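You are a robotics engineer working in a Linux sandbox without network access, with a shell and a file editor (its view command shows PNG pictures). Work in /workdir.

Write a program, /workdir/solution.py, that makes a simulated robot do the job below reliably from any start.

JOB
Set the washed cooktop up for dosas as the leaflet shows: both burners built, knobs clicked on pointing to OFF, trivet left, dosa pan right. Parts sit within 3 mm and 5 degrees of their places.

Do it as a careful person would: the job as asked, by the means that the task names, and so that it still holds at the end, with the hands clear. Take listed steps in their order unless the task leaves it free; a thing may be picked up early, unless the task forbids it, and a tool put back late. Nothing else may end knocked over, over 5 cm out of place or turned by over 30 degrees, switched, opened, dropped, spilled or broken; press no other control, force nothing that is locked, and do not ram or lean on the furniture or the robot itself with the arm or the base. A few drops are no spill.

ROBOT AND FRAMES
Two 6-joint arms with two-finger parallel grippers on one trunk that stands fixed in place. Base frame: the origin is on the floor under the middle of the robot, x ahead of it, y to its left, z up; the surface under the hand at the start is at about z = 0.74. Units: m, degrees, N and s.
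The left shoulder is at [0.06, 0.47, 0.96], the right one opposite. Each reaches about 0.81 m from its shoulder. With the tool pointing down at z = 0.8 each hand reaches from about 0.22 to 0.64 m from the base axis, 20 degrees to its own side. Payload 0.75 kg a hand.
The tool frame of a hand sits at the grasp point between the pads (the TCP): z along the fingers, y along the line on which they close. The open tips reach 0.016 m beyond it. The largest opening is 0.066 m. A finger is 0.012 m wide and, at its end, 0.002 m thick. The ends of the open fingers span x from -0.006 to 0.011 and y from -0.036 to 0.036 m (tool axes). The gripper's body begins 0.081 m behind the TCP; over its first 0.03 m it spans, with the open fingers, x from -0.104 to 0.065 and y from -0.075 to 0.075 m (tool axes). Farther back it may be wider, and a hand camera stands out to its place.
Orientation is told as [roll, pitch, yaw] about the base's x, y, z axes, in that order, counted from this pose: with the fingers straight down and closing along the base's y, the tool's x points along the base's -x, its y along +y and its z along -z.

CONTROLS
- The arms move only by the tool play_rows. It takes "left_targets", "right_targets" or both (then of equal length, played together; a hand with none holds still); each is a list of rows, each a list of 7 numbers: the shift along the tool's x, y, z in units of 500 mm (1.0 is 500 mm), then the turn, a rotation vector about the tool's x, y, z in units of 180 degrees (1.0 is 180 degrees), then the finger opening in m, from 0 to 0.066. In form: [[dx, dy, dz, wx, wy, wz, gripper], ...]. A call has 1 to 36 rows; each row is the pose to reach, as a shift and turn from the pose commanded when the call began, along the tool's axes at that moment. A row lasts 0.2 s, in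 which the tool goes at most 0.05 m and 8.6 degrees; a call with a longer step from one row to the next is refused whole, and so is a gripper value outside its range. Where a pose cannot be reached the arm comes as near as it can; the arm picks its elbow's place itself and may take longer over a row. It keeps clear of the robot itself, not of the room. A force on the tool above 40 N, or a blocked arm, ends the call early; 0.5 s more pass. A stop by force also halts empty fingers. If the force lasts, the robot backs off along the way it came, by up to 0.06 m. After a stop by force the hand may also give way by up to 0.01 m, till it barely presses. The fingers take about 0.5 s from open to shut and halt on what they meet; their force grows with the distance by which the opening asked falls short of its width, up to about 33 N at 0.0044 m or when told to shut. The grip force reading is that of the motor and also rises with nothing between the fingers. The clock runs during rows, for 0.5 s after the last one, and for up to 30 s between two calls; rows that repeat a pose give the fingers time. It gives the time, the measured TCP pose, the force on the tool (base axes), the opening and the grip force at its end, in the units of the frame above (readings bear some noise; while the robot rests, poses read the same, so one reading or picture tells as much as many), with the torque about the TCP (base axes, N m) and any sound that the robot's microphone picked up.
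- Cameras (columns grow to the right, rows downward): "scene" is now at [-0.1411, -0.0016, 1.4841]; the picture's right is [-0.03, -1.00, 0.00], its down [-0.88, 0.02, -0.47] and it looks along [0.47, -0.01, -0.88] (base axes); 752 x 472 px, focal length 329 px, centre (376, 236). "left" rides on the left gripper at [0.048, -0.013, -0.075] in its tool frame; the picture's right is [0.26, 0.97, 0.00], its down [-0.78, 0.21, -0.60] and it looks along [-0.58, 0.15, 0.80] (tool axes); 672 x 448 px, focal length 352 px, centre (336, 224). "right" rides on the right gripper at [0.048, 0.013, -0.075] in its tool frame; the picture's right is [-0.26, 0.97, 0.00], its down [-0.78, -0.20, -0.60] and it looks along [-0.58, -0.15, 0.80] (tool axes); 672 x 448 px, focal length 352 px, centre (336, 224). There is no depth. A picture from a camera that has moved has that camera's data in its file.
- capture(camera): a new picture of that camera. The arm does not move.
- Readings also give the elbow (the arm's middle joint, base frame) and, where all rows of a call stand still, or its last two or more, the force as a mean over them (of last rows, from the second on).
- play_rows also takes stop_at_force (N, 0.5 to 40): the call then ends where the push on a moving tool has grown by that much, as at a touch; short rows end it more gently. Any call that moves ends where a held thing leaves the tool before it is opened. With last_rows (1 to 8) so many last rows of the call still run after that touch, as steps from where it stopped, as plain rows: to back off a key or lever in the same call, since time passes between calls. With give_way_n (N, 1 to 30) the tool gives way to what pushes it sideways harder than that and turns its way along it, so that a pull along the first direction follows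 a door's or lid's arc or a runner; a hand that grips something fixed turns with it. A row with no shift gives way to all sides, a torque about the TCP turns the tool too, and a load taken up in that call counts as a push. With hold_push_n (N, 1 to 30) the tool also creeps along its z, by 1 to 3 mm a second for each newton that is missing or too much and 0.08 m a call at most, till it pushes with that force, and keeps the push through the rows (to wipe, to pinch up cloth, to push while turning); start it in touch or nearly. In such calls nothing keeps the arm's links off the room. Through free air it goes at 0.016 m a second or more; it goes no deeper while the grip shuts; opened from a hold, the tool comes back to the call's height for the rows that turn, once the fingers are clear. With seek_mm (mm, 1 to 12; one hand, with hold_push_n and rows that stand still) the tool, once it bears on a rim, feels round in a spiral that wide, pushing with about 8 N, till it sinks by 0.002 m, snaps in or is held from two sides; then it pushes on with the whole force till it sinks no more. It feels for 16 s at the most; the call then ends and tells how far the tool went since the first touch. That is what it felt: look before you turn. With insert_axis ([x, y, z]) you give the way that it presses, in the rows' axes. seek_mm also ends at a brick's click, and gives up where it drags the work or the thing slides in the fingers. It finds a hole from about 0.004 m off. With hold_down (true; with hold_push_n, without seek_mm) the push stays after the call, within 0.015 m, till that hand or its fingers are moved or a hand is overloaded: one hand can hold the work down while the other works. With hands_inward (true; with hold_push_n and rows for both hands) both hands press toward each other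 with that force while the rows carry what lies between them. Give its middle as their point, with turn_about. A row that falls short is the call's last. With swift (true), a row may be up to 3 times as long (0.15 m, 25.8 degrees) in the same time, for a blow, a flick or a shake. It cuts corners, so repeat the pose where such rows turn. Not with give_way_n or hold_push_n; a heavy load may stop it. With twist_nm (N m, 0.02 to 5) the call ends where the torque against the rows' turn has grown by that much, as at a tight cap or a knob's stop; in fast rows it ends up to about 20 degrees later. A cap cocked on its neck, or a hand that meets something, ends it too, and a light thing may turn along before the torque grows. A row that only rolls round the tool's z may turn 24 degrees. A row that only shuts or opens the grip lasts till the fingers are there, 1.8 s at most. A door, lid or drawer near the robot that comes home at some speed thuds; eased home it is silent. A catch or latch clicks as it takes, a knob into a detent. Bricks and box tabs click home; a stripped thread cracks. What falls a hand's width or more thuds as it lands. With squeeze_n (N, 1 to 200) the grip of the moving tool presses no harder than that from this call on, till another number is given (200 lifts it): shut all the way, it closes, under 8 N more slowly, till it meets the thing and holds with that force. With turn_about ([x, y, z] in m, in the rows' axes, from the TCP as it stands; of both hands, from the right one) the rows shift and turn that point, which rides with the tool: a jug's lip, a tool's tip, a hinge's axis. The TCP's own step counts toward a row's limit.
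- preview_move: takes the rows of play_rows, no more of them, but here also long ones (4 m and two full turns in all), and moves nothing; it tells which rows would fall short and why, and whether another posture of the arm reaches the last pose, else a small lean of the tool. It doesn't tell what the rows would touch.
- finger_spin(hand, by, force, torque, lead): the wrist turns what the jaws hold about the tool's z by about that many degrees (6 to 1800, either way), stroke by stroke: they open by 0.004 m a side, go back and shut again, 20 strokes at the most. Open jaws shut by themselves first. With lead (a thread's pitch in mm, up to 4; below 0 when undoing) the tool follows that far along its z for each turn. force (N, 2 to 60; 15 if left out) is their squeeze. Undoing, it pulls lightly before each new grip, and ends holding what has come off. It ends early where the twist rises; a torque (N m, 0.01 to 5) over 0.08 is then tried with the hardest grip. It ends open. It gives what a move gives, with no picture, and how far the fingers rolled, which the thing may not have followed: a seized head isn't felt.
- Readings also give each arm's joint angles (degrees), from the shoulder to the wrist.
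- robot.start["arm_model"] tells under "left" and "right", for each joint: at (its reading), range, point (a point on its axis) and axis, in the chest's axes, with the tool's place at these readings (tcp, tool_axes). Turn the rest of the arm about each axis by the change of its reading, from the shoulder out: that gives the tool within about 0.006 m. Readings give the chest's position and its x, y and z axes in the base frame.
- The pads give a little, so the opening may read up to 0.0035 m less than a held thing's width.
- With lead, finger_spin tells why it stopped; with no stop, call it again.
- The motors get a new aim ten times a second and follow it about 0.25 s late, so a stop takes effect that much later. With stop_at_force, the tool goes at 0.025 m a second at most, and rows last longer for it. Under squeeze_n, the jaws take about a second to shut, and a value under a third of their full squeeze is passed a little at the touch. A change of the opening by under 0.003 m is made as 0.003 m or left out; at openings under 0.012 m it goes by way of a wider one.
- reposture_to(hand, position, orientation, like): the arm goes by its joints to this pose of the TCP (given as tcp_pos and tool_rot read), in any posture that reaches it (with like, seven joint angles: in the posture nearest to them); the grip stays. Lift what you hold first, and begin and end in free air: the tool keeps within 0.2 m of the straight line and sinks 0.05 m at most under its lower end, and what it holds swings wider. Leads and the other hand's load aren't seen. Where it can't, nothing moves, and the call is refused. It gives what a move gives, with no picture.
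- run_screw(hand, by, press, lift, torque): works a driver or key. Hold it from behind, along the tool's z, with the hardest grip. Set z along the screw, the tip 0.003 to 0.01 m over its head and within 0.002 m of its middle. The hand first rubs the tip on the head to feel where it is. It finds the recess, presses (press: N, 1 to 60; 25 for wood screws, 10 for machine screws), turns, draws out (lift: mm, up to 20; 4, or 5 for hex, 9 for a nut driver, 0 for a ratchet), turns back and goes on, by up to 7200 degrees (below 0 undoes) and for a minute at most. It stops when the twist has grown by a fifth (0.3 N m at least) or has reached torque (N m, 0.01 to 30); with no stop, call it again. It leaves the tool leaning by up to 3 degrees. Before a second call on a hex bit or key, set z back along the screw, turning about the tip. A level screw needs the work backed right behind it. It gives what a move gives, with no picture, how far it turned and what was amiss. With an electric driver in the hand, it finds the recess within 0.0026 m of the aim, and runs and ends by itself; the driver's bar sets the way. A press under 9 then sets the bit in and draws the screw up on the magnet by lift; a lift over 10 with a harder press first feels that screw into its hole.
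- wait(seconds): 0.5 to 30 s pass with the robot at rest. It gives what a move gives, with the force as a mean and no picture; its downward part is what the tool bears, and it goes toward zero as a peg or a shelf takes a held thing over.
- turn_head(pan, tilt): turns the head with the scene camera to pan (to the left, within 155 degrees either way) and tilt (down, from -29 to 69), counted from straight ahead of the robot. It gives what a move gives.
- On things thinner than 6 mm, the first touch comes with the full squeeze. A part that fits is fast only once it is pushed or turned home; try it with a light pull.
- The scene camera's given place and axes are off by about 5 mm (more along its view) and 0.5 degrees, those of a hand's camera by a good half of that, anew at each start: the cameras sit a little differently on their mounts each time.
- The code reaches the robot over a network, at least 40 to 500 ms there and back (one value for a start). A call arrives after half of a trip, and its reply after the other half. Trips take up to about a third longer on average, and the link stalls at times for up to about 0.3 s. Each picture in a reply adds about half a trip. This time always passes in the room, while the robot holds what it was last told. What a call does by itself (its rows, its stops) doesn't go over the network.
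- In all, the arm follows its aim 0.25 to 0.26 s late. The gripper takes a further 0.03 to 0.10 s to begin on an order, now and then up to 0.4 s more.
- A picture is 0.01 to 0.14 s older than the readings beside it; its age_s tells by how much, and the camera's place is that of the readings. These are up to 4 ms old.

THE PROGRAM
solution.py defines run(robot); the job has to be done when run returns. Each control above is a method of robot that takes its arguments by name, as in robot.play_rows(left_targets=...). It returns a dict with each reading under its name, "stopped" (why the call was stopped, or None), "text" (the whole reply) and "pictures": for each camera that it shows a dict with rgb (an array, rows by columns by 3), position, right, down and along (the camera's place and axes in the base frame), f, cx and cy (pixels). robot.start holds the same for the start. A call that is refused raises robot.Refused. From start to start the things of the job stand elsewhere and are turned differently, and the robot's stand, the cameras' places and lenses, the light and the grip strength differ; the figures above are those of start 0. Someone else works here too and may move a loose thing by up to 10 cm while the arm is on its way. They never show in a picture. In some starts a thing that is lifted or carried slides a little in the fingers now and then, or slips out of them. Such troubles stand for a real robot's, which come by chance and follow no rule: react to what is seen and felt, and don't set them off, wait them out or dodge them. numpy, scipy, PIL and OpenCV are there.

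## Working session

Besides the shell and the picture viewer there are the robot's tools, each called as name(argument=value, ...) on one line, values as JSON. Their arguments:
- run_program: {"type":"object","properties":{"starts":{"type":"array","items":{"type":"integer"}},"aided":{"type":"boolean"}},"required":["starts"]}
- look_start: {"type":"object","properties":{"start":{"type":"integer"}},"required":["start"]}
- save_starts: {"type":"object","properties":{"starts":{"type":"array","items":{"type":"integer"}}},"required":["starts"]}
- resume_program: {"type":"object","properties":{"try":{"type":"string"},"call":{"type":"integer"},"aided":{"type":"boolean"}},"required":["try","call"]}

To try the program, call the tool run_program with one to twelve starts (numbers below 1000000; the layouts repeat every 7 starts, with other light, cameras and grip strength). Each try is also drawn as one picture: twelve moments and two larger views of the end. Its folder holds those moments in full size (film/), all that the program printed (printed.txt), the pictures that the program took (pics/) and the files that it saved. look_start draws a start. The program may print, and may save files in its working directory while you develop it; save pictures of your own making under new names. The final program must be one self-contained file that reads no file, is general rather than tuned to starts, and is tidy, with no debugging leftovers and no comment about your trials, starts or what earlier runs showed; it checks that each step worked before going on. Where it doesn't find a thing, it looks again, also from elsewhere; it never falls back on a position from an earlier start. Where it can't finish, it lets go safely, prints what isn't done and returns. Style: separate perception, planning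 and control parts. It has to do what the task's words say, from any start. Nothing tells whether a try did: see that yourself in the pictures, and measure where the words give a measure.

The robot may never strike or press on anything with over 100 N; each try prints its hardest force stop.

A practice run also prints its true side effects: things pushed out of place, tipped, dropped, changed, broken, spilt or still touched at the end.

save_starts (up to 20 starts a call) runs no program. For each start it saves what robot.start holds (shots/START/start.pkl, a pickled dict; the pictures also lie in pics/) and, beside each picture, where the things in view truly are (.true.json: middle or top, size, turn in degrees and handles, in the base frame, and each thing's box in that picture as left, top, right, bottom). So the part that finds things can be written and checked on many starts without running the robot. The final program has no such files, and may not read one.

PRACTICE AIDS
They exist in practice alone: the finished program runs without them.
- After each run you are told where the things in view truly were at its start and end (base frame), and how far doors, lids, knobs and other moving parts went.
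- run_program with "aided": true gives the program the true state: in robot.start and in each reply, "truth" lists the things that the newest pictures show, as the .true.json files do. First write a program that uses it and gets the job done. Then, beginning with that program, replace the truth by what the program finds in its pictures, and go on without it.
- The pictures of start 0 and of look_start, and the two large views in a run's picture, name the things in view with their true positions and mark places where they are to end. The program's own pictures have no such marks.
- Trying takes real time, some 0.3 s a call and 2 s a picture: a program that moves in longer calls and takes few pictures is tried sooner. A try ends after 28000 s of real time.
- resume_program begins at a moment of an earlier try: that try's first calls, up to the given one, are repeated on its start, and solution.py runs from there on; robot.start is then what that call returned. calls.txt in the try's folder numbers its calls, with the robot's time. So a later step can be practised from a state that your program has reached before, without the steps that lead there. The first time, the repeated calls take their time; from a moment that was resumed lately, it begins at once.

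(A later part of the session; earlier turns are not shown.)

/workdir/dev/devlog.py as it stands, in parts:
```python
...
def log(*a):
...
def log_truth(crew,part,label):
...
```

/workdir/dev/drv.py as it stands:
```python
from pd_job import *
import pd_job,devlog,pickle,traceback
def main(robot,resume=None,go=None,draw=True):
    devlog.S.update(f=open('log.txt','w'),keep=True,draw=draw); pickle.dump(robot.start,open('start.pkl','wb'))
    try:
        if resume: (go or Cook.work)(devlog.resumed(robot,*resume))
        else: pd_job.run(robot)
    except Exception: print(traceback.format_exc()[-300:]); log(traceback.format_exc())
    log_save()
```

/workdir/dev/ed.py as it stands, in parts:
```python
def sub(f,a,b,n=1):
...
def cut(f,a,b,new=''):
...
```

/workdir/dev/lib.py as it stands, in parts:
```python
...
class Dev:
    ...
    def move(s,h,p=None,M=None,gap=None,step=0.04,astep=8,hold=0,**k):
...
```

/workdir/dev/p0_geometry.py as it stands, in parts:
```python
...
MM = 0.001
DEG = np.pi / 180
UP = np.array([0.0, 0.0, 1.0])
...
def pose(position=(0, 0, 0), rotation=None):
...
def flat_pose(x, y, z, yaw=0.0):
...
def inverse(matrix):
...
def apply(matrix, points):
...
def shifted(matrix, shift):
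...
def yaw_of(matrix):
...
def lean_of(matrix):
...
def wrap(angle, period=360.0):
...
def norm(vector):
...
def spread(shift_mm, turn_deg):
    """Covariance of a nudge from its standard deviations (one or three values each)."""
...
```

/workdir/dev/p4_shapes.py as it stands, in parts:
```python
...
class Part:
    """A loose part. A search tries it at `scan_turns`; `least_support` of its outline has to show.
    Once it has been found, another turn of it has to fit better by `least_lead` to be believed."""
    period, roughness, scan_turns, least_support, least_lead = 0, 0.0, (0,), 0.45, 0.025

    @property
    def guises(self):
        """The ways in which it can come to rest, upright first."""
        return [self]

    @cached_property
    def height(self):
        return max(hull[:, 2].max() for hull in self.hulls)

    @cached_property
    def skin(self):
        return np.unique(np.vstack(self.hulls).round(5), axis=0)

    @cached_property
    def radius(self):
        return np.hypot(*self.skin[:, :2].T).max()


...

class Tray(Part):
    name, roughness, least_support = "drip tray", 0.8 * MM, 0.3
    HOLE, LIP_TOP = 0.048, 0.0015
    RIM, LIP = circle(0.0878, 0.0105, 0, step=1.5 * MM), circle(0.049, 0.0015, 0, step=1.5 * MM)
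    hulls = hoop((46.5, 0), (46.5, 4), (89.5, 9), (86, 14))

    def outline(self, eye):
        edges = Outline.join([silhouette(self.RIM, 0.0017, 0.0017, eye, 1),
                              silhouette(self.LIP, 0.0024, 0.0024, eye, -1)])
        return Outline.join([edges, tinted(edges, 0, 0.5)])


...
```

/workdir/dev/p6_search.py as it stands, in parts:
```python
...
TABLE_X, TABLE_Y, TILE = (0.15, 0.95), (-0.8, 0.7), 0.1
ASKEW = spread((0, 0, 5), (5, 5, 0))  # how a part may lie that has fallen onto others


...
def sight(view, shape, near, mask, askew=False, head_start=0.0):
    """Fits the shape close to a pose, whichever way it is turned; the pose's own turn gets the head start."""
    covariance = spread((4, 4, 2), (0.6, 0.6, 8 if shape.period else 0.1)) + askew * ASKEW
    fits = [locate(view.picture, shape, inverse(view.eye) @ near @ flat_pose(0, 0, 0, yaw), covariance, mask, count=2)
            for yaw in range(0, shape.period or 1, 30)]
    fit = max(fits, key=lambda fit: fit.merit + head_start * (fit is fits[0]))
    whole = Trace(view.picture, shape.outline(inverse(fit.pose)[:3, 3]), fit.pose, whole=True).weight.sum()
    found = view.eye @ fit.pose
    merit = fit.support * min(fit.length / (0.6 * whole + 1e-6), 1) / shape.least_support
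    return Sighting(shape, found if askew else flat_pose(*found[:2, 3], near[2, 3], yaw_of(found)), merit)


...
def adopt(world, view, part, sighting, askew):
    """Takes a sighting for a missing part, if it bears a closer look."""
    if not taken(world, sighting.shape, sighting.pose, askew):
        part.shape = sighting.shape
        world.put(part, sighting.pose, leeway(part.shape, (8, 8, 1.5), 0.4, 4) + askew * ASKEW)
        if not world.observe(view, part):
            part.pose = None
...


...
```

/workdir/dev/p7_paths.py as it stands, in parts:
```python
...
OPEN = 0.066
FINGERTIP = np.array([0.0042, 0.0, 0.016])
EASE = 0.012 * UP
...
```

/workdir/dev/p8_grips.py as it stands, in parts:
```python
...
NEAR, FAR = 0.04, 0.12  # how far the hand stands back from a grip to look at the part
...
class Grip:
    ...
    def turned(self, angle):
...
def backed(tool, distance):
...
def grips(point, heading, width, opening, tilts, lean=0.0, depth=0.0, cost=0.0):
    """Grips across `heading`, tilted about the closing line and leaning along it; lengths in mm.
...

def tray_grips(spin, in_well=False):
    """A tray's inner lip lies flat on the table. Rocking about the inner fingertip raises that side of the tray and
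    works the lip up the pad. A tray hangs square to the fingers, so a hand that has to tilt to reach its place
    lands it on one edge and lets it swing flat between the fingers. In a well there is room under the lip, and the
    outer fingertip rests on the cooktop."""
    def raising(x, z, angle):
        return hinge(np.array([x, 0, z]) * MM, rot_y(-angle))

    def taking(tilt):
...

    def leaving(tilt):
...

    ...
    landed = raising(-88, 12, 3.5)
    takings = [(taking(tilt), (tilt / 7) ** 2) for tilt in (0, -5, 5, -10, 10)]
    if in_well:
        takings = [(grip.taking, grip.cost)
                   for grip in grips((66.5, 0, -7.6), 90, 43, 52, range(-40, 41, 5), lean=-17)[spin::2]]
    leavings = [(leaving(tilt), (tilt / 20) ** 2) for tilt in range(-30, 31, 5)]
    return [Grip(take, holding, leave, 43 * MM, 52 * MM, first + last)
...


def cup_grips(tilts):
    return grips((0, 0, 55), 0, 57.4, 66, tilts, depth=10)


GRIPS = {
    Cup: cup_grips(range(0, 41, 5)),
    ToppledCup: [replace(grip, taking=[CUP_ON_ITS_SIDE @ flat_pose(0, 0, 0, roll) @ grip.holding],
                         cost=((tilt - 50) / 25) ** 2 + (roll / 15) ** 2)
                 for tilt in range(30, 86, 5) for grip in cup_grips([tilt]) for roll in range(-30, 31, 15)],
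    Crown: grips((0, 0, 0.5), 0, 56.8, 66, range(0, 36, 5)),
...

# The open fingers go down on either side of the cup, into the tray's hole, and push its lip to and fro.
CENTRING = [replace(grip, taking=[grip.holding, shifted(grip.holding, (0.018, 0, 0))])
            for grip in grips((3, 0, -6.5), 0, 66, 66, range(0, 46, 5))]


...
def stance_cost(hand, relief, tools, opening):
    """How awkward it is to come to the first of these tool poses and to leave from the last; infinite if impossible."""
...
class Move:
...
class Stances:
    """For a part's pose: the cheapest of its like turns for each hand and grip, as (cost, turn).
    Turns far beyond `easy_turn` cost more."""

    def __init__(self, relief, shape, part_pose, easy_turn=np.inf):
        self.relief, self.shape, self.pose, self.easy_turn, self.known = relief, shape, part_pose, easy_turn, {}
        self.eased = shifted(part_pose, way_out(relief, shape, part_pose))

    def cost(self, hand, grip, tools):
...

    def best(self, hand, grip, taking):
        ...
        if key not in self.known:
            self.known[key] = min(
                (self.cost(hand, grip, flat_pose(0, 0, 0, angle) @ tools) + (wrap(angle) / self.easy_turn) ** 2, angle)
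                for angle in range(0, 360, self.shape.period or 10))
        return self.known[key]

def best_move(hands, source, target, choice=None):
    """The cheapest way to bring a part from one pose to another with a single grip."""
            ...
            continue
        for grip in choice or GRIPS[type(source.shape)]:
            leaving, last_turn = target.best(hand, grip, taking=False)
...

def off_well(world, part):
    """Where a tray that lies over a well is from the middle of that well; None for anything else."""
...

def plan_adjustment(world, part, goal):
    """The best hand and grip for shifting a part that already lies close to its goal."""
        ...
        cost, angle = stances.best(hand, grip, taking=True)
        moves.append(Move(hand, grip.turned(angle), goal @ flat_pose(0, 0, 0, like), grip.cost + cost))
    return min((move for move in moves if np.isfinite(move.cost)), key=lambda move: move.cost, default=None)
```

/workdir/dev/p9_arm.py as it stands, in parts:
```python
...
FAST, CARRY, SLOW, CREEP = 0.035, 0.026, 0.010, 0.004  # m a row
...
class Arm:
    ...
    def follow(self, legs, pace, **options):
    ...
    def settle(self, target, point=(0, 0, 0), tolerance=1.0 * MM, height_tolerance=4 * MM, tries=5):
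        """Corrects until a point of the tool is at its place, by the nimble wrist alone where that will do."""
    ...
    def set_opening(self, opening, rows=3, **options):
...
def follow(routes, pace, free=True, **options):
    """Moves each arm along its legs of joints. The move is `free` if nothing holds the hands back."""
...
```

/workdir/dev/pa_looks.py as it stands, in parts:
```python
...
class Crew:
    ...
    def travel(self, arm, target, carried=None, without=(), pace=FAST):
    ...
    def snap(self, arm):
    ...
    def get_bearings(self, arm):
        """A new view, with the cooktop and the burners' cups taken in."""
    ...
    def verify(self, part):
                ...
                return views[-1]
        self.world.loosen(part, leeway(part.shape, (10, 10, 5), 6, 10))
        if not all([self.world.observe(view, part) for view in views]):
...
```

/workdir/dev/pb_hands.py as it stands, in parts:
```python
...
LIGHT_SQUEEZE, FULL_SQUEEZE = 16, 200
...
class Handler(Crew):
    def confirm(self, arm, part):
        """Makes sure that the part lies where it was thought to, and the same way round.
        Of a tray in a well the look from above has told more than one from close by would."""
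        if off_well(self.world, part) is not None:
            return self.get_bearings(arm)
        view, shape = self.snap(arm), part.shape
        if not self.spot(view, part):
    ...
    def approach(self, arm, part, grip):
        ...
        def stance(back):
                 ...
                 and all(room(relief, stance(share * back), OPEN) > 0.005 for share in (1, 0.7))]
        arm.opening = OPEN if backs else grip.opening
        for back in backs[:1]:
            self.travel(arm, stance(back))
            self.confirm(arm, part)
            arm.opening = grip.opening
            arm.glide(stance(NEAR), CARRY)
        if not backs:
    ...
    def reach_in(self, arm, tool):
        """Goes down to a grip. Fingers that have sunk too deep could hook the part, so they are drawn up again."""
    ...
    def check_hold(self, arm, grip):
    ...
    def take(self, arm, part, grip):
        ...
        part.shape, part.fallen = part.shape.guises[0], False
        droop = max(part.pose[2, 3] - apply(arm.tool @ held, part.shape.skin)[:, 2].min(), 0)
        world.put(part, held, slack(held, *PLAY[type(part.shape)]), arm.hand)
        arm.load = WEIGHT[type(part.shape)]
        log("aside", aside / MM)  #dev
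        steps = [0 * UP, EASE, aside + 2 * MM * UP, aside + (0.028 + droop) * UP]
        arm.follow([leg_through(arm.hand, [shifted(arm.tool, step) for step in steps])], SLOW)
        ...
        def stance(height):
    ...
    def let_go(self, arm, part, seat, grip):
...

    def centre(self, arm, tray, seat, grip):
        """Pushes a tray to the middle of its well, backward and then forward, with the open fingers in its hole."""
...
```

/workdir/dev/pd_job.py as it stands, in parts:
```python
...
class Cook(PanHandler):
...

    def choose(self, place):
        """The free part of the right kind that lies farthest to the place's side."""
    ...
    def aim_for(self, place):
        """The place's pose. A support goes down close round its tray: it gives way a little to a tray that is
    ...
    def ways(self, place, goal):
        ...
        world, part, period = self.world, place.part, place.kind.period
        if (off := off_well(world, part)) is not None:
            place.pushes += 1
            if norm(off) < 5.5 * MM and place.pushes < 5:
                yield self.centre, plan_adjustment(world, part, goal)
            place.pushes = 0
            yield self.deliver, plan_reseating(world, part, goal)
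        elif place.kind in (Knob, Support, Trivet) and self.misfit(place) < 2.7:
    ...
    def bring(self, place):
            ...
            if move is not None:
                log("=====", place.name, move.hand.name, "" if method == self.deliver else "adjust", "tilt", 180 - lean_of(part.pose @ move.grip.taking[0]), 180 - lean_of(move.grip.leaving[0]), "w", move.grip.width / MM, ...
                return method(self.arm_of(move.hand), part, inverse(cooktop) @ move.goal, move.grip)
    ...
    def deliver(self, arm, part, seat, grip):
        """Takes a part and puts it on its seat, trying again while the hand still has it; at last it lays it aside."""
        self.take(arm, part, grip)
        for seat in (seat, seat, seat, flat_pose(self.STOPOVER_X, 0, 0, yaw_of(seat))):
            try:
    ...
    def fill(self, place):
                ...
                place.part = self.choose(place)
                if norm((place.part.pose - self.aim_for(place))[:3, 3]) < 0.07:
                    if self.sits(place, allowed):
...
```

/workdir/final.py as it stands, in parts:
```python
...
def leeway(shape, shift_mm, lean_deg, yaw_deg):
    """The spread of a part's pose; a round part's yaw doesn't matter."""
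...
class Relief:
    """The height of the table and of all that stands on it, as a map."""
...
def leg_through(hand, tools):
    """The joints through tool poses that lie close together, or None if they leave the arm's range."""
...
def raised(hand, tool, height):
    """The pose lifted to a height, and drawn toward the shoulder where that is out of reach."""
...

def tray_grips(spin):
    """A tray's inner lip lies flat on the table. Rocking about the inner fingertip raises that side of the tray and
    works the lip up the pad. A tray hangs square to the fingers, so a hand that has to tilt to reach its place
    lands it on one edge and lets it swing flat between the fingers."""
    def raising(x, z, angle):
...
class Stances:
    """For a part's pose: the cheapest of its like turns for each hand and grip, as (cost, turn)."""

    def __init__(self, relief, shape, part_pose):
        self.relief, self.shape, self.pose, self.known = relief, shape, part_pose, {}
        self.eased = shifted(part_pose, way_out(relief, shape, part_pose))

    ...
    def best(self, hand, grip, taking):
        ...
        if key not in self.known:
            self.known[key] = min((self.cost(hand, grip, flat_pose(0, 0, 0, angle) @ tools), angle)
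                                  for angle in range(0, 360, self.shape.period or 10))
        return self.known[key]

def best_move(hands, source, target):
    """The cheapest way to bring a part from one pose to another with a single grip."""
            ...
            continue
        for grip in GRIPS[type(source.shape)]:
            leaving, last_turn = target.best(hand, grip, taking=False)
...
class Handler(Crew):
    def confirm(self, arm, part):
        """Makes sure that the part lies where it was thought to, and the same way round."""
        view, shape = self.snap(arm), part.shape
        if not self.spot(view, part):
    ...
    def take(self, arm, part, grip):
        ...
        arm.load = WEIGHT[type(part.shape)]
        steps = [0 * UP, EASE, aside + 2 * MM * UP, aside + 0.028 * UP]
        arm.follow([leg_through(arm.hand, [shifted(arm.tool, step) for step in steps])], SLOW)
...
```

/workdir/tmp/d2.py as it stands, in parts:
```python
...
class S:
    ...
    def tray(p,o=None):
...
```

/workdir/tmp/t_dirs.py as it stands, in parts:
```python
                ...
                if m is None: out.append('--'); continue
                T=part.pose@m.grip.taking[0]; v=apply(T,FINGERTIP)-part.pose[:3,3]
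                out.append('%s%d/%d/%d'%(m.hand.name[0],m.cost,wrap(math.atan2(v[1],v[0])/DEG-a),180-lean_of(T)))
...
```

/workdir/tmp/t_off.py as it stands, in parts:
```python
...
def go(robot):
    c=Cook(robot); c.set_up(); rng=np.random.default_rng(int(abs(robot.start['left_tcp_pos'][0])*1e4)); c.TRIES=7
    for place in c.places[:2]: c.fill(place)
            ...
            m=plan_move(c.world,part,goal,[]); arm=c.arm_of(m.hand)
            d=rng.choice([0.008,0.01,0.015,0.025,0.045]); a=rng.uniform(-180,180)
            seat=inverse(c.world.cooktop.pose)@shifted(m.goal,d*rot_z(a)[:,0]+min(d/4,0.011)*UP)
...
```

```bash
cd /workdir/dev; python3 - <<'E'
from ed import *
# back to the plain tray grips and stances
sub('p8_grips.py','def tray_grips(spin, in_well=False):','def tray_grips(spin):')
sub('p8_grips.py','''    lands it on one edge and lets it swing flat between the fingers. In a well there is room under the lip, and the
    outer fingertip rests on the cooktop."""''','''    lands it on one edge and lets it swing flat between the fingers."""''')
sub('p8_grips.py','''    if in_well:
        takings = [(grip.taking, grip.cost)
                   for grip in grips((66.5, 0, -7.6), 90, 43, 52, range(-40, 41, 5), lean=-17)[spin::2]]
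''','')
sub('p8_grips.py','''    """For a part's pose: the cheapest of its like turns for each hand and grip, as (cost, turn).
    Turns far beyond `easy_turn` cost more."""

    def __init__(self, relief, shape, part_pose, easy_turn=np.inf):
        self.relief, self.shape, self.pose, self.easy_turn, self.known = relief, shape, part_pose, easy_turn, {}
''','''    """For a part's pose: the cheapest of its like turns for each hand and grip, as (cost, turn)."""

    def __init__(self, relief, shape, part_pose):
        self.relief, self.shape, self.pose, self.known = relief, shape, part_pose, {}
''')
sub('p8_grips.py','''            self.known[key] = min(
                (self.cost(hand, grip, flat_pose(0, 0, 0, angle) @ tools) + (wrap(angle) / self.easy_turn) ** 2, angle)
                for angle in range(0, 360, self.shape.period or 10))''','''            self.known[key] = min((self.cost(hand, grip, flat_pose(0, 0, 0, angle) @ tools), angle)
                                  for angle in range(0, 360, self.shape.period or 10))''')
sub('p8_grips.py','def best_move(hands, source, target, choice=None):','def best_move(hands, source, target):')
sub('p8_grips.py','for grip in choice or GRIPS[type(source.shape)]:','for grip in GRIPS[type(source.shape)]:')
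sub('p8_grips.py','def cup_grips(tilts):','''def well_grips(tilt):
    """In a well there is room under a tray's lip, and the outer fingertip rests on the cooktop.
    The tray may swing square to the fingers, so it is lowered as if it were hinged on its low edge."""
    arc = [np.array([0, 87 * np.sign(tilt) * (math.cos(angle) - 1), 87 * abs(math.sin(angle)) + 1.5]) * MM
           for angle in np.linspace(tilt, 0, 5) * DEG]
    return [replace(grip, leaving=[shifted(grip.holding, step) for step in arc])
            for grip in grips((66.5, 0, 3.3), 90, 43, 52, (tilt,), lean=-17)]


def cup_grips(tilts):''')
sub('p8_grips.py','''}


# The open fingers go down''','''}
RESEATING = [grip for tilt in range(-40, 41, 5) for grip in well_grips(tilt)]
# The open fingers go down''')
cut('p8_grips.py','def off_well(world, part):','def plan_adjustment(','''def cheapest(moves):
    return min((move for move in moves if np.isfinite(move.cost)), key=lambda move: move.cost, default=None)


def plan_reseating(world, tray, goal):
    """The best hand and grip for lifting a tray out of its well. Off the middle, its rim drops into the well
    and catches there; on the opposite side it stands high enough to be gripped."""
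    relief, off, moves = Relief(world, [tray]), (inverse(goal) @ tray.pose)[:3, 3] * [1, 1, 0], []
    for hand, grip, angle in product(world.hands.values(), RESEATING, range(-180, 180, 10)):
        grip = grip.turned(math.atan2(off[1], off[0]) / DEG + angle)
        grip.taking = [shifted(grip.holding, off)]
        costs = [stance_cost(hand, relief, goal @ tools, grip.opening) for tools in (grip.taking, grip.leaving[::-1])]
        moves.append(Move(hand, grip, goal, grip.cost + sum(costs) + (angle / 40) ** 2))
    return cheapest(moves)


''')
sub('p8_grips.py','''        moves.append(Move(hand, grip.turned(angle), goal @ flat_pose(0, 0, 0, like), grip.cost + cost))
    return min((move for move in moves if np.isfinite(move.cost)), key=lambda move: move.cost, default=None)''','''        moves.append(Move(hand, grip.turned(angle), goal @ flat_pose(0, 0, 0, like), grip.cost + cost))
    return cheapest(moves)''')
sub('pb_hands.py','''        """Makes sure that the part lies where it was thought to, and the same way round.
        Of a tray in a well the look from above has told more than one from close by would."""
        if off_well(self.world, part) is not None:
            return self.get_bearings(arm)
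''','''        """Makes sure that the part lies where it was thought to, and the same way round."""
''')
sub('pb_hands.py','''        droop = max(part.pose[2, 3] - apply(arm.tool @ held, part.shape.skin)[:, 2].min(), 0)
''','')
sub('pb_hands.py','aside + (0.028 + droop) * UP]','aside + 0.028 * UP]')
sub('pb_hands.py','''    def centre(self, arm, tray, seat, grip):''','''    def reach_into_well(self, arm, tool, opening):
        """Goes by the cooktop alone, as a tray is not seen well from close by."""
        arm.opening = opening
        self.travel(arm, backed(self.world.cooktop.pose @ tool, NEAR))
        self.get_bearings(arm)
        arm.settle(backed(self.world.cooktop.pose @ tool, NEAR), FINGERTIP)
        self.reach_in(arm, self.world.cooktop.pose @ tool)

    def reseat(self, arm, tray, seat, grip):
        """Lifts a tray out of its well and lays it in again, without turning it."""
        self.reach_into_well(arm, seat @ grip.taking[0], grip.opening)
        arm.set_opening(0, rows=4, squeeze_n=FULL_SQUEEZE)
        log("gap", arm.gap / MM, "well"); self.snap(arm); log_truth(self, tray, "gripped")  #dev
        self.check_hold(arm, grip)
        landing = self.world.cooktop.pose @ seat @ grip.leaving
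        over = shifted(landing[0], EASE)
        arm.follow([leg_through(arm.hand, [arm.tool, raised(arm.hand, arm.tool, over[2, 3]), over])], SLOW)
        arm.settle(over, FINGERTIP)
        log("gap", arm.gap / MM, "over"); self.snap(arm); log_truth(self, tray, "over")  #dev
        arm.follow([leg_through(arm.hand, [arm.tool, *landing])], CREEP, free=False)
        log("gap", arm.gap / MM, "down"); self.snap(arm); log_truth(self, tray, "down")  #dev
        self.let_go(arm, tray, seat, grip)

    def centre(self, arm, tray, seat, grip):''')
sub('pb_hands.py','''        arm.opening = OPEN
        self.travel(arm, backed(stance(), NEAR))
        self.get_bearings(arm)
        arm.settle(backed(stance(), NEAR), FINGERTIP)
        self.reach_in(arm, stance())
''','''        self.reach_into_well(arm, aimed @ grip.holding, OPEN)
''')
sub('pd_job.py','''        if (off := off_well(world, part)) is not None:
            place.pushes += 1
            if norm(off) < 5.5 * MM and place.pushes < 5:
                yield self.centre, plan_adjustment(world, part, goal)
            place.pushes = 0
            yield self.deliver, plan_reseating(world, part, goal)''','''        if place.kind is Tray and self.close_by(place):
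            place.pushes += 1
            if norm((part.pose - goal)[:2, 3]) < 5.5 * MM and place.pushes < 5:
                yield self.centre, plan_adjustment(world, part, goal)
            place.pushes = 0
            yield self.reseat, plan_reseating(world, part, goal)''')
sub('pd_job.py','if norm((place.part.pose - self.aim_for(place))[:3, 3]) < 0.07:','if self.close_by(place):')
sub('pd_job.py','''    def choose(self, place):''','''    def close_by(self, place):
        return norm((place.part.pose - self.world.cooktop.pose @ place.seat)[:3, 3]) < 0.11

    def choose(self, place):''')
sub('pd_job.py','''        """Takes a part and puts it on its seat, trying again while the hand still has it; at last it lays it aside."""
        self.take(arm, part, grip)
        for seat in (seat, seat, seat, flat_pose(self.STOPOVER_X, 0, 0, yaw_of(seat))):''','''        """Takes a part and puts it on its seat, trying again while the hand still has it. At last it is laid aside,
        unless it is a tray, which would be hard to pick up there."""
        self.take(arm, part, grip)
        aside = [] if isinstance(part.shape, Tray) else [flat_pose(self.STOPOVER_X, 0, 0, yaw_of(seat))]
        for seat in [seat] * 3 + aside:''')
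sub('pd_job.py','''"" if method == self.deliver else "adjust", "tilt", 180 - lean_of(part.pose @ move.grip.taking[0])''','''"" if method == self.deliver else "adjust", method.__name__, "tilt", 180 - lean_of(move.grip.taking[0])''')
# leaning of fallen parts
sub('p4_shapes.py','''    Once it has been found, another turn of it has to fit better by `least_lead` to be believed."""
    period, roughness, scan_turns, least_support, least_lead = 0, 0.0, (0,), 0.45, 0.025
''','''    Once it has been found, another turn of it has to fit better by `least_lead` to be believed.
    `askew` is the spread of its pose where it has fallen onto others."""
    period, roughness, scan_turns, least_support, least_lead = 0, 0.0, (0,), 0.45, 0.025
    askew = spread((0, 0, 5), (5, 5, 0))
''')
sub('p4_shapes.py','''class Tray(Part):
    name, roughness, least_support = "drip tray", 0.8 * MM, 0.3
''','''class Tray(Part):
    """Its shiny steps would match a leaning outline anywhere, so it is always taken to lie flat."""
    name, roughness, least_support, askew = "drip tray", 0.8 * MM, 0.3, spread((0, 0, 5), 0)
''')
sub('p6_search.py','''ASKEW = spread((0, 0, 5), (5, 5, 0))  # how a part may lie that has fallen onto others
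''','')
sub('p6_search.py','8 if shape.period else 0.1)) + askew * ASKEW','8 if shape.period else 0.1)) + askew * shape.askew')
sub('p6_search.py','0.4, 4) + askew * ASKEW','0.4, 4) + askew * part.shape.askew')
sub('pa_looks.py','leeway(part.shape, (10, 10, 5), 6, 10))','leeway(part.shape, (10, 10, 0), 1, 10) + part.shape.askew)')
E
grep -n "ASKEW\|off_well" *.py; grep -n "def spread" -A8 p0_geometry.py; cd ..; sed -i 's/T=part.pose@m.grip.taking\[0\]/T=m.goal@m.grip.taking[0]/' tmp/t_dirs.py; python3 tmp/t_dirs.py; sed -i 's/d=rng.choice(\[0.008,0.01,0.015,0.025,0.045\]); a=rng.uniform(-180,180)/d=rng.choice([0.008,0.01,0.015,0.025,0.045,0.08]); a=rng.uniform(-180,180) if d<0.03 else rng.uniform(110,250)/; s/e4)); c.TRIES/e4)+1); c.TRIES/' tmp/t_off.py; cp tmp/t_off.py solution.py
```

```text
107:def spread(shift_mm, turn_deg):
108-    """Covariance of a nudge from its standard deviations (one or three values each)."""
109-    return np.diag(np.r_[np.broadcast_to(shift_mm, 3) * MM, np.broadcast_to(turn_deg, 3) * DEG] ** 2)
110-
111-
112-def adjoint(frame):
113-    """Turns a nudge of `frame` into the same motion as a nudge of the frame in which `frame` is given."""
114-    axes = frame[:3, :3]
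115-    return np.block([[axes, np.cross(frame[:3, 3], axes.T).T], [np.zeros((3, 3)), axes]])
073_start45 left drip tray 0.009 l4/29/38 l3/0/34 l3/-10/34 l5/-40/38 l3/20/34 l3/0/29 l4/-19/34 l6/-59/34 0.7s
073_start45 left drip tray 0.025 l5/39/34 l3/0/34 l3/-20/29 l5/-40/34 l3/20/34 l3/-9/29 l4/-29/34 l7/-59/38 0.6s
073_start45 left drip tray 0.05 l9/69/38 l14/69/42 l10/100/34 l8/80/29 l9/80/34 l15/-130/38 l9/-69/38 l10/-89/38 0.6s
073_start45 right drip tray 0.009 r3/-19/25 r3/29/25 r2/0/22 r2/0/22 r2/-9/26 r3/10/26 r2/10/22 r2/10/22 1.0s
073_start45 right drip tray 0.025 r3/-29/25 r4/39/25 r3/0/25 r2/0/22 r2/-20/22 r3/20/22 r2/-9/22 r2/-19/22 1.0s
073_start45 right drip tray 0.05 r8/-69/34 r8/69/34 r8/80/29 r9/100/26 r7/90/22 r7/-90/22 r8/-89/26 r8/-79/29 1.1s
073_start46 left drip tray 0.009 l5/40/38 l3/10/34 l3/-10/34 l5/-40/34 l4/29/34 l3/0/34 l4/-20/34 l7/-59/34 0.6s
073_start46 left drip tray 0.025 l6/50/38 l4/10/34 l3/-10/34 l5/-40/34 l4/39/34 l3/19/34 l4/-30/34 l7/-59/38 0.6s
073_start46 left drip tray 0.05 l10/70/38 l14/69/42 l12/99/38 l8/89/34 l9/-90/34 l15/-120/38 l13/-70/38 l12/-70/42 0.6s
073_start46 right drip tray 0.009 r5/-39/38 r7/59/34 r4/29/34 r3/0/34 r4/-30/34 r5/40/38 r3/10/34 r3/-9/34 0.5s
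073_start46 right drip tray 0.025 r6/-49/38 r7/59/38 r4/19/38 r3/9/34 r4/-30/34 r5/50/34 r3/20/34 r4/-19/34 0.5s
073_start46 right drip tray 0.05 r11/-69/42 r12/69/42 r12/69/38 r15/130/38 r9/-80/34 r9/-90/34 r12/-110/38 r16/-70/42 0.6s
```

run_program(starts=[0,1,2,3,4,5], aided=true)

```text
start 0: the program ran to its end; ended at 601 s after 218 calls; force stops 0; side effects: none; picture: runs/076_start0/film.png
truly, at the start (base frame, m): burner cup middle [0.351, 0.064, 0.777], turned -77.0 degrees; washed drip tray middle [0.29, 0.222, 0.747], turned -92.0 degrees; brass burner crown middle [0.352, -0.121, 0.748], turned -120.0 degrees; washed pan support middle [0.586, 0.337, 0.755], turned -59.0 degrees; burner cup middle [0.34, -0.023, 0.776], turned -108.0 degrees; washed drip tray middle [0.32, -0.55, 0.747], turned -99.0 degrees; brass burner crown middle [0.257, -0.075, 0.748], turned -92.0 degrees; washed pan support middle [0.412, 0.473, 0.755], turned -39.0 degrees; washed trivet middle [0.291, -0.299, 0.745], turned -61.0 degrees; washed dosa pan middle [0.672, -0.513, 0.753], turned 2.0 degrees; cooktop knob middle [0.249, 0.061, 0.756], turned -30.0 degrees; cooktop knob middle [0.232, -0.158, 0.756], turned -165.0 degrees
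truly, at the end (base frame, m): burner cup middle [0.585, 0.084, 0.8], turned -129.0 degrees; washed drip tray middle [0.586, 0.086, 0.83], turned -74.0 degrees; brass burner crown middle [0.352, -0.121, 0.748], turned -120.0 degrees; washed pan support middle [0.586, 0.337, 0.755], turned -59.0 degrees; burner cup middle [0.585, -0.185, 0.8], turned -58.0 degrees; washed drip tray middle [0.584, -0.186, 0.83], turned 109.0 degrees; brass burner crown middle [0.257, -0.075, 0.748], turned -92.0 degrees; washed pan support middle [0.412, 0.473, 0.755], turned -39.0 degrees; washed trivet middle [0.291, -0.299, 0.745], turned -61.0 degrees; washed dosa pan middle [0.672, -0.513, 0.753], turned 2.0 degrees; cooktop knob middle [0.249, 0.061, 0.756], turned -30.0 degrees; cooktop knob middle [0.232, -0.158, 0.756], turned -165.0 degrees
left drip tray 0.025 65 ok after 55 calls
right drip tray 0.015 -154 ok after 37 calls

start 1: the program ran to its end; ended at 355 s after 128 calls; force stops 0; side effects: none; picture: runs/076_start1/film.png
truly, at the start (base frame, m): burner cup middle [0.344, 0.085, 0.776], turned -83.0 degrees; washed drip tray middle [0.289, 0.223, 0.747], turned -90.0 degrees; brass burner crown middle [0.353, -0.101, 0.748], turned -107.0 degrees; washed pan support middle [0.608, 0.325, 0.755], turned -50.0 degrees; burner cup middle [0.347, -0.003, 0.776], turned -85.0 degrees; washed drip tray middle [0.308, -0.495, 0.747], turned -98.0 degrees; brass burner crown middle [0.241, -0.068, 0.748], turned -107.0 degrees; washed pan support middle [0.329, 0.466, 0.755], turned -42.0 degrees; washed trivet middle [0.339, -0.311, 0.745], turned -91.0 degrees; washed dosa pan middle [0.62, -0.458, 0.753], turned -3.0 degrees; cooktop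 knob middle [0.235, 0.076, 0.756], turned -50.0 degrees; cooktop knob middle [0.351, -0.191, 0.756], turned -138.0 degrees
truly, at the end (base frame, m): burner cup middle [0.585, 0.085, 0.8], turned -114.0 degrees; washed drip tray middle [0.24, 0.198, 0.747], turned -88.0 degrees; brass burner crown middle [0.353, -0.101, 0.748], turned -107.0 degrees; washed pan support middle [0.608, 0.325, 0.755], turned -50.0 degrees; burner cup middle [0.585, -0.185, 0.8], turned -75.0 degrees; washed drip tray middle [0.583, -0.186, 0.83], turned 60.0 degrees; brass burner crown middle [0.241, -0.068, 0.748], turned -107.0 degrees; washed pan support middle [0.329, 0.466, 0.755], turned -42.0 degrees; washed trivet middle [0.339, -0.311, 0.745], turned -91.0 degrees; washed dosa pan middle [0.62, -0.458, 0.753], turned -3.0 degrees; cooktop knob middle [0.235, 0.076, 0.756], turned -50.0 degrees; cooktop knob middle [0.351, -0.191, 0.756], turned -138.0 degrees
left drip tray 0.01 30.10040352058101 the drip tray is not where it was
right drip tray 0.008 159 ok after 20 calls

start 2: the program ran to its end; ended at 490 s after 189 calls; force stops 0; side effects: none; picture: runs/076_start2/film.png
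truly, at the start (base frame, m): burner cup middle [0.385, 0.119, 0.776], turned -100.0 degrees; washed drip tray middle [0.328, 0.26, 0.747], turned -88.0 degrees; brass burner crown middle [0.384, -0.092, 0.748], turned -91.0 degrees; washed pan support middle [0.646, 0.378, 0.755], turned -80.0 degrees; burner cup middle [0.39, 0.034, 0.776], turned -87.0 degrees; washed drip tray middle [0.327, -0.429, 0.747], turned -85.0 degrees; brass burner crown middle [0.261, -0.017, 0.748], turned -84.0 degrees; washed pan support middle [0.396, 0.511, 0.755], turned -36.0 degrees; washed trivet middle [0.314, -0.242, 0.745], turned -110.0 degrees; washed dosa pan middle [0.645, -0.43, 0.753], turned -12.0 degrees; cooktop knob middle [0.3, 0.107, 0.756], turned -21.0 degrees; cooktop knob middle [0.289, -0.121, 0.756], turned -160.0 degrees
truly, at the end (base frame, m): burner cup middle [0.636, 0.135, 0.8], turned -130.0 degrees; washed drip tray middle [0.637, 0.134, 0.83], turned 65.0 degrees; brass burner crown middle [0.384, -0.092, 0.748], turned -91.0 degrees; washed pan support middle [0.646, 0.378, 0.755], turned -80.0 degrees; burner cup middle [0.634, -0.135, 0.8], turned -67.0 degrees; washed drip tray middle [0.636, -0.136, 0.83], turned -58.0 degrees; brass burner crown middle [0.261, -0.017, 0.748], turned -84.0 degrees; washed pan support middle [0.396, 0.511, 0.755], turned -36.0 degrees; washed trivet middle [0.314, -0.242, 0.745], turned -110.0 degrees; washed dosa pan middle [0.645, -0.43, 0.753], turned -12.0 degrees; cooktop knob middle [0.3, 0.107, 0.756], turned -21.0 degrees; cooktop knob middle [0.289, -0.121, 0.756], turned -160.0 degrees
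left drip tray 0.025 -140 ok after 51 calls
right drip tray 0.015 175 ok after 17 calls

start 3: the program ran to its end; ended at 420 s after 141 calls; force stops 0; side effects: none; picture: runs/076_start3/film.png
truly, at the start (base frame, m): burner cup middle [0.321, 0.06, 0.776], turned -89.0 degrees; washed drip tray middle [0.28, 0.222, 0.747], turned -91.0 degrees; brass burner crown middle [0.354, -0.118, 0.748], turned -124.0 degrees; washed pan support middle [0.704, 0.391, 0.755], turned -58.0 degrees; burner cup middle [0.351, -0.016, 0.777], turned -91.0 degrees; washed drip tray middle [0.287, -0.525, 0.747], turned -97.0 degrees; brass burner crown middle [0.229, -0.074, 0.748], turned -80.0 degrees; washed pan support middle [0.37, 0.474, 0.755], turned -35.0 degrees; washed trivet middle [0.28, -0.293, 0.745], turned -90.0 degrees; washed dosa pan middle [0.615, -0.484, 0.753], turned -17.0 degrees; cooktop knob middle [0.237, 0.041, 0.756], turned -27.0 degrees; cooktop knob middle [0.232, -0.176, 0.756], turned -172.0 degrees
truly, at the end (base frame, m): burner cup middle [0.585, 0.085, 0.8], turned -109.0 degrees; washed drip tray middle [0.585, 0.085, 0.83], turned -67.0 degrees; brass burner crown middle [0.354, -0.118, 0.748], turned -124.0 degrees; washed pan support middle [0.704, 0.391, 0.755], turned -58.0 degrees; burner cup middle [0.585, -0.185, 0.8], turned -40.0 degrees; washed drip tray middle [0.269, -0.622, 0.747], turned -102.0 degrees; brass burner crown middle [0.229, -0.074, 0.748], turned -80.0 degrees; washed pan support middle [0.37, 0.474, 0.755], turned -35.0 degrees; washed trivet middle [0.28, -0.293, 0.745], turned -90.0 degrees; washed dosa pan middle [0.615, -0.484, 0.753], turned -17.0 degrees; cooktop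 knob middle [0.237, 0.041, 0.756], turned -27.0 degrees; cooktop knob middle [0.232, -0.176, 0.756], turned -172.0 degrees
left drip tray 0.045 150 ok after 32 calls
right drip tray 0.01 -52.68113992216374 the drip tray is not where it was

start 4: the program ran to its end; ended at 580 s after 205 calls; force stops 0; side effects: none; picture: runs/076_start4/film.png
truly, at the start (base frame, m): burner cup middle [0.372, 0.129, 0.776], turned -101.0 degrees; washed drip tray middle [0.322, 0.268, 0.747], turned -90.0 degrees; brass burner crown middle [0.375, -0.067, 0.748], turned -125.0 degrees; washed pan support middle [0.702, 0.396, 0.755], turned -62.0 degrees; burner cup middle [0.375, 0.034, 0.776], turned -85.0 degrees; washed drip tray middle [0.336, -0.459, 0.747], turned -90.0 degrees; brass burner crown middle [0.288, -0.023, 0.748], turned -95.0 degrees; washed pan support middle [0.4, 0.527, 0.755], turned -42.0 degrees; washed trivet middle [0.293, -0.246, 0.745], turned -95.0 degrees; washed dosa pan middle [0.648, -0.463, 0.753], turned 7.0 degrees; cooktop knob middle [0.291, 0.063, 0.756], turned -36.0 degrees; cooktop knob middle [0.272, -0.107, 0.756], turned -175.0 degrees
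truly, at the end (base frame, m): burner cup middle [0.635, 0.135, 0.8], turned -131.0 degrees; washed drip tray middle [0.636, 0.136, 0.83], turned 67.0 degrees; brass burner crown middle [0.375, -0.067, 0.748], turned -125.0 degrees; washed pan support middle [0.702, 0.396, 0.755], turned -62.0 degrees; burner cup middle [0.635, -0.135, 0.8], turned -54.0 degrees; washed drip tray middle [0.636, -0.136, 0.83], turned -18.0 degrees; brass burner crown middle [0.288, -0.023, 0.748], turned -95.0 degrees; washed pan support middle [0.4, 0.527, 0.755], turned -42.0 degrees; washed trivet middle [0.293, -0.246, 0.745], turned -95.0 degrees; washed dosa pan middle [0.648, -0.463, 0.753], turned 7.0 degrees; cooktop knob middle [0.291, 0.063, 0.756], turned -36.0 degrees; cooktop knob middle [0.272, -0.107, 0.756], turned -175.0 degrees
left drip tray 0.025 -168 ok after 45 calls
right drip tray 0.025 93 ok after 36 calls

start 5: the program ran to its end; ended at 605 s after 226 calls; force stops 0; side effects: none; picture: runs/076_start5/film.png
truly, at the start (base frame, m): burner cup middle [0.348, 0.085, 0.776], turned -108.0 degrees; washed drip tray middle [0.288, 0.23, 0.747], turned -90.0 degrees; brass burner crown middle [0.341, -0.128, 0.748], turned -126.0 degrees; washed pan support middle [0.613, 0.321, 0.755], turned -93.0 degrees; burner cup middle [0.327, -0.003, 0.776], turned -108.0 degrees; washed drip tray middle [0.299, -0.509, 0.747], turned -105.0 degrees; brass burner crown middle [0.226, -0.068, 0.748], turned -88.0 degrees; washed pan support middle [0.345, 0.455, 0.755], turned -40.0 degrees; washed trivet middle [0.281, -0.291, 0.745], turned -87.0 degrees; washed dosa pan middle [0.624, -0.47, 0.753], turned -6.0 degrees; cooktop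 knob middle [0.219, 0.051, 0.756], turned -21.0 degrees; cooktop knob middle [0.247, -0.145, 0.756], turned 176.0 degrees
truly, at the end (base frame, m): burner cup middle [0.584, 0.085, 0.8], turned -147.0 degrees; washed drip tray middle [0.585, 0.085, 0.83], turned -63.0 degrees; brass burner crown middle [0.341, -0.128, 0.748], turned -126.0 degrees; washed pan support middle [0.613, 0.321, 0.755], turned -93.0 degrees; burner cup middle [0.584, -0.185, 0.8], turned -58.0 degrees; washed drip tray middle [0.585, -0.185, 0.83], turned -62.0 degrees; brass burner crown middle [0.226, -0.068, 0.748], turned -88.0 degrees; washed pan support middle [0.345, 0.455, 0.755], turned -40.0 degrees; washed trivet middle [0.281, -0.291, 0.745], turned -87.0 degrees; washed dosa pan middle [0.624, -0.47, 0.753], turned -6.0 degrees; cooktop knob middle [0.219, 0.051, 0.756], turned -21.0 degrees; cooktop knob middle [0.247, -0.145, 0.756], turned 176.0 degrees
left drip tray 0.08 238 ok after 68 calls
right drip tray 0.015 36 ok after 33 calls
```

```bash
cd /workdir; ls; ls dev tmp | head -150; cat dev/solution_dev.py; ls runs | tail -15
```

```text
dev
final.py
pics
runs
shots
solution.py
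start0
tmp
versions
dev:
__pycache__
build.py
data.py
devlog.py
drv.py
e1.py
e2.py
e3.py
e4.py
e5.py
e6.py
e7.py
e8.py
ed.py
exp.py
lg
lib.py
lp
lq
ls_
mont.py
p0_geometry.py
p1_edges.py
p2_gripper.py
p3_kinematics.py
p4_shapes.py
p5_world.py
p6_search.py
p7_paths.py
p8_grips.py
p8b_pan.py
p9_arm.py
pa_looks.py
pb_hands.py
pc_pan.py
pd_job.py
replay.py
sh.py
shp.py
solution_dev.py
viz.py

tmp:
W0.pkl
Ws.pkl
a.png
atgrip.py
b.png
bias.py
bias2.py
c.png
calls.py
cook0.py
cook1.py
cook2.pkl
cook2.py
cook3.pkl
cook3.py
cook4.py
d1.py
d2.py
d3.py
d4.py
d5.py
d6.py
d7.py
d8.py
d9.py
end.py
err1.py
err2.py
err2f.py
err3.py
esterr.py
fing0.py
fing1.py
fit1.py
flip.py
flip.txt
fr1.py
fr2.py
fr3.py
fr4.py
fr5.py
g.py
g1.pkl
g1.py
gaps.py
h1.py
inhand.py
k1.py
kn1.py
kn2.py
kn3.py
kn4.py
kn5.py
kn6.py
leaflet.png
m1.py
m1.txt
m2.txt
o1
o2
panbias.py
panpar.pkl
pl1.py
pl2.py
r1.py
rect.py
s1.py
s2.py
s3.py
slips.py
stiff.npy
t1.py
t2.py
t3.py
t_carry.py
t_dirs.py
t_drag.py
t_drop.py
t_lean.py
t_map.py
t_meet.py
t_meet2.py
t_off.py
t_pan.py
t_pan2.py
t_pan3.py
t_rear.py
t_stiff.py
t_topple.py
topl.py
track.py
traycheck.py
traygap.py
v1.py
v2.py
vbias.py
vp.py
w1.py
w2.py
w3.py
w4.py
w5.py
wider.py
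import sys; sys.path.insert(0,'/workdir/dev')
from drv import *
def run(robot): main(robot,draw=False)
074_start1
074_start2
074_start3
074_start4
074_start5
075_start0
075_start1
075_start2
075_start3
076_start0
076_start1
076_start2
076_start3
076_start4
076_start5
```

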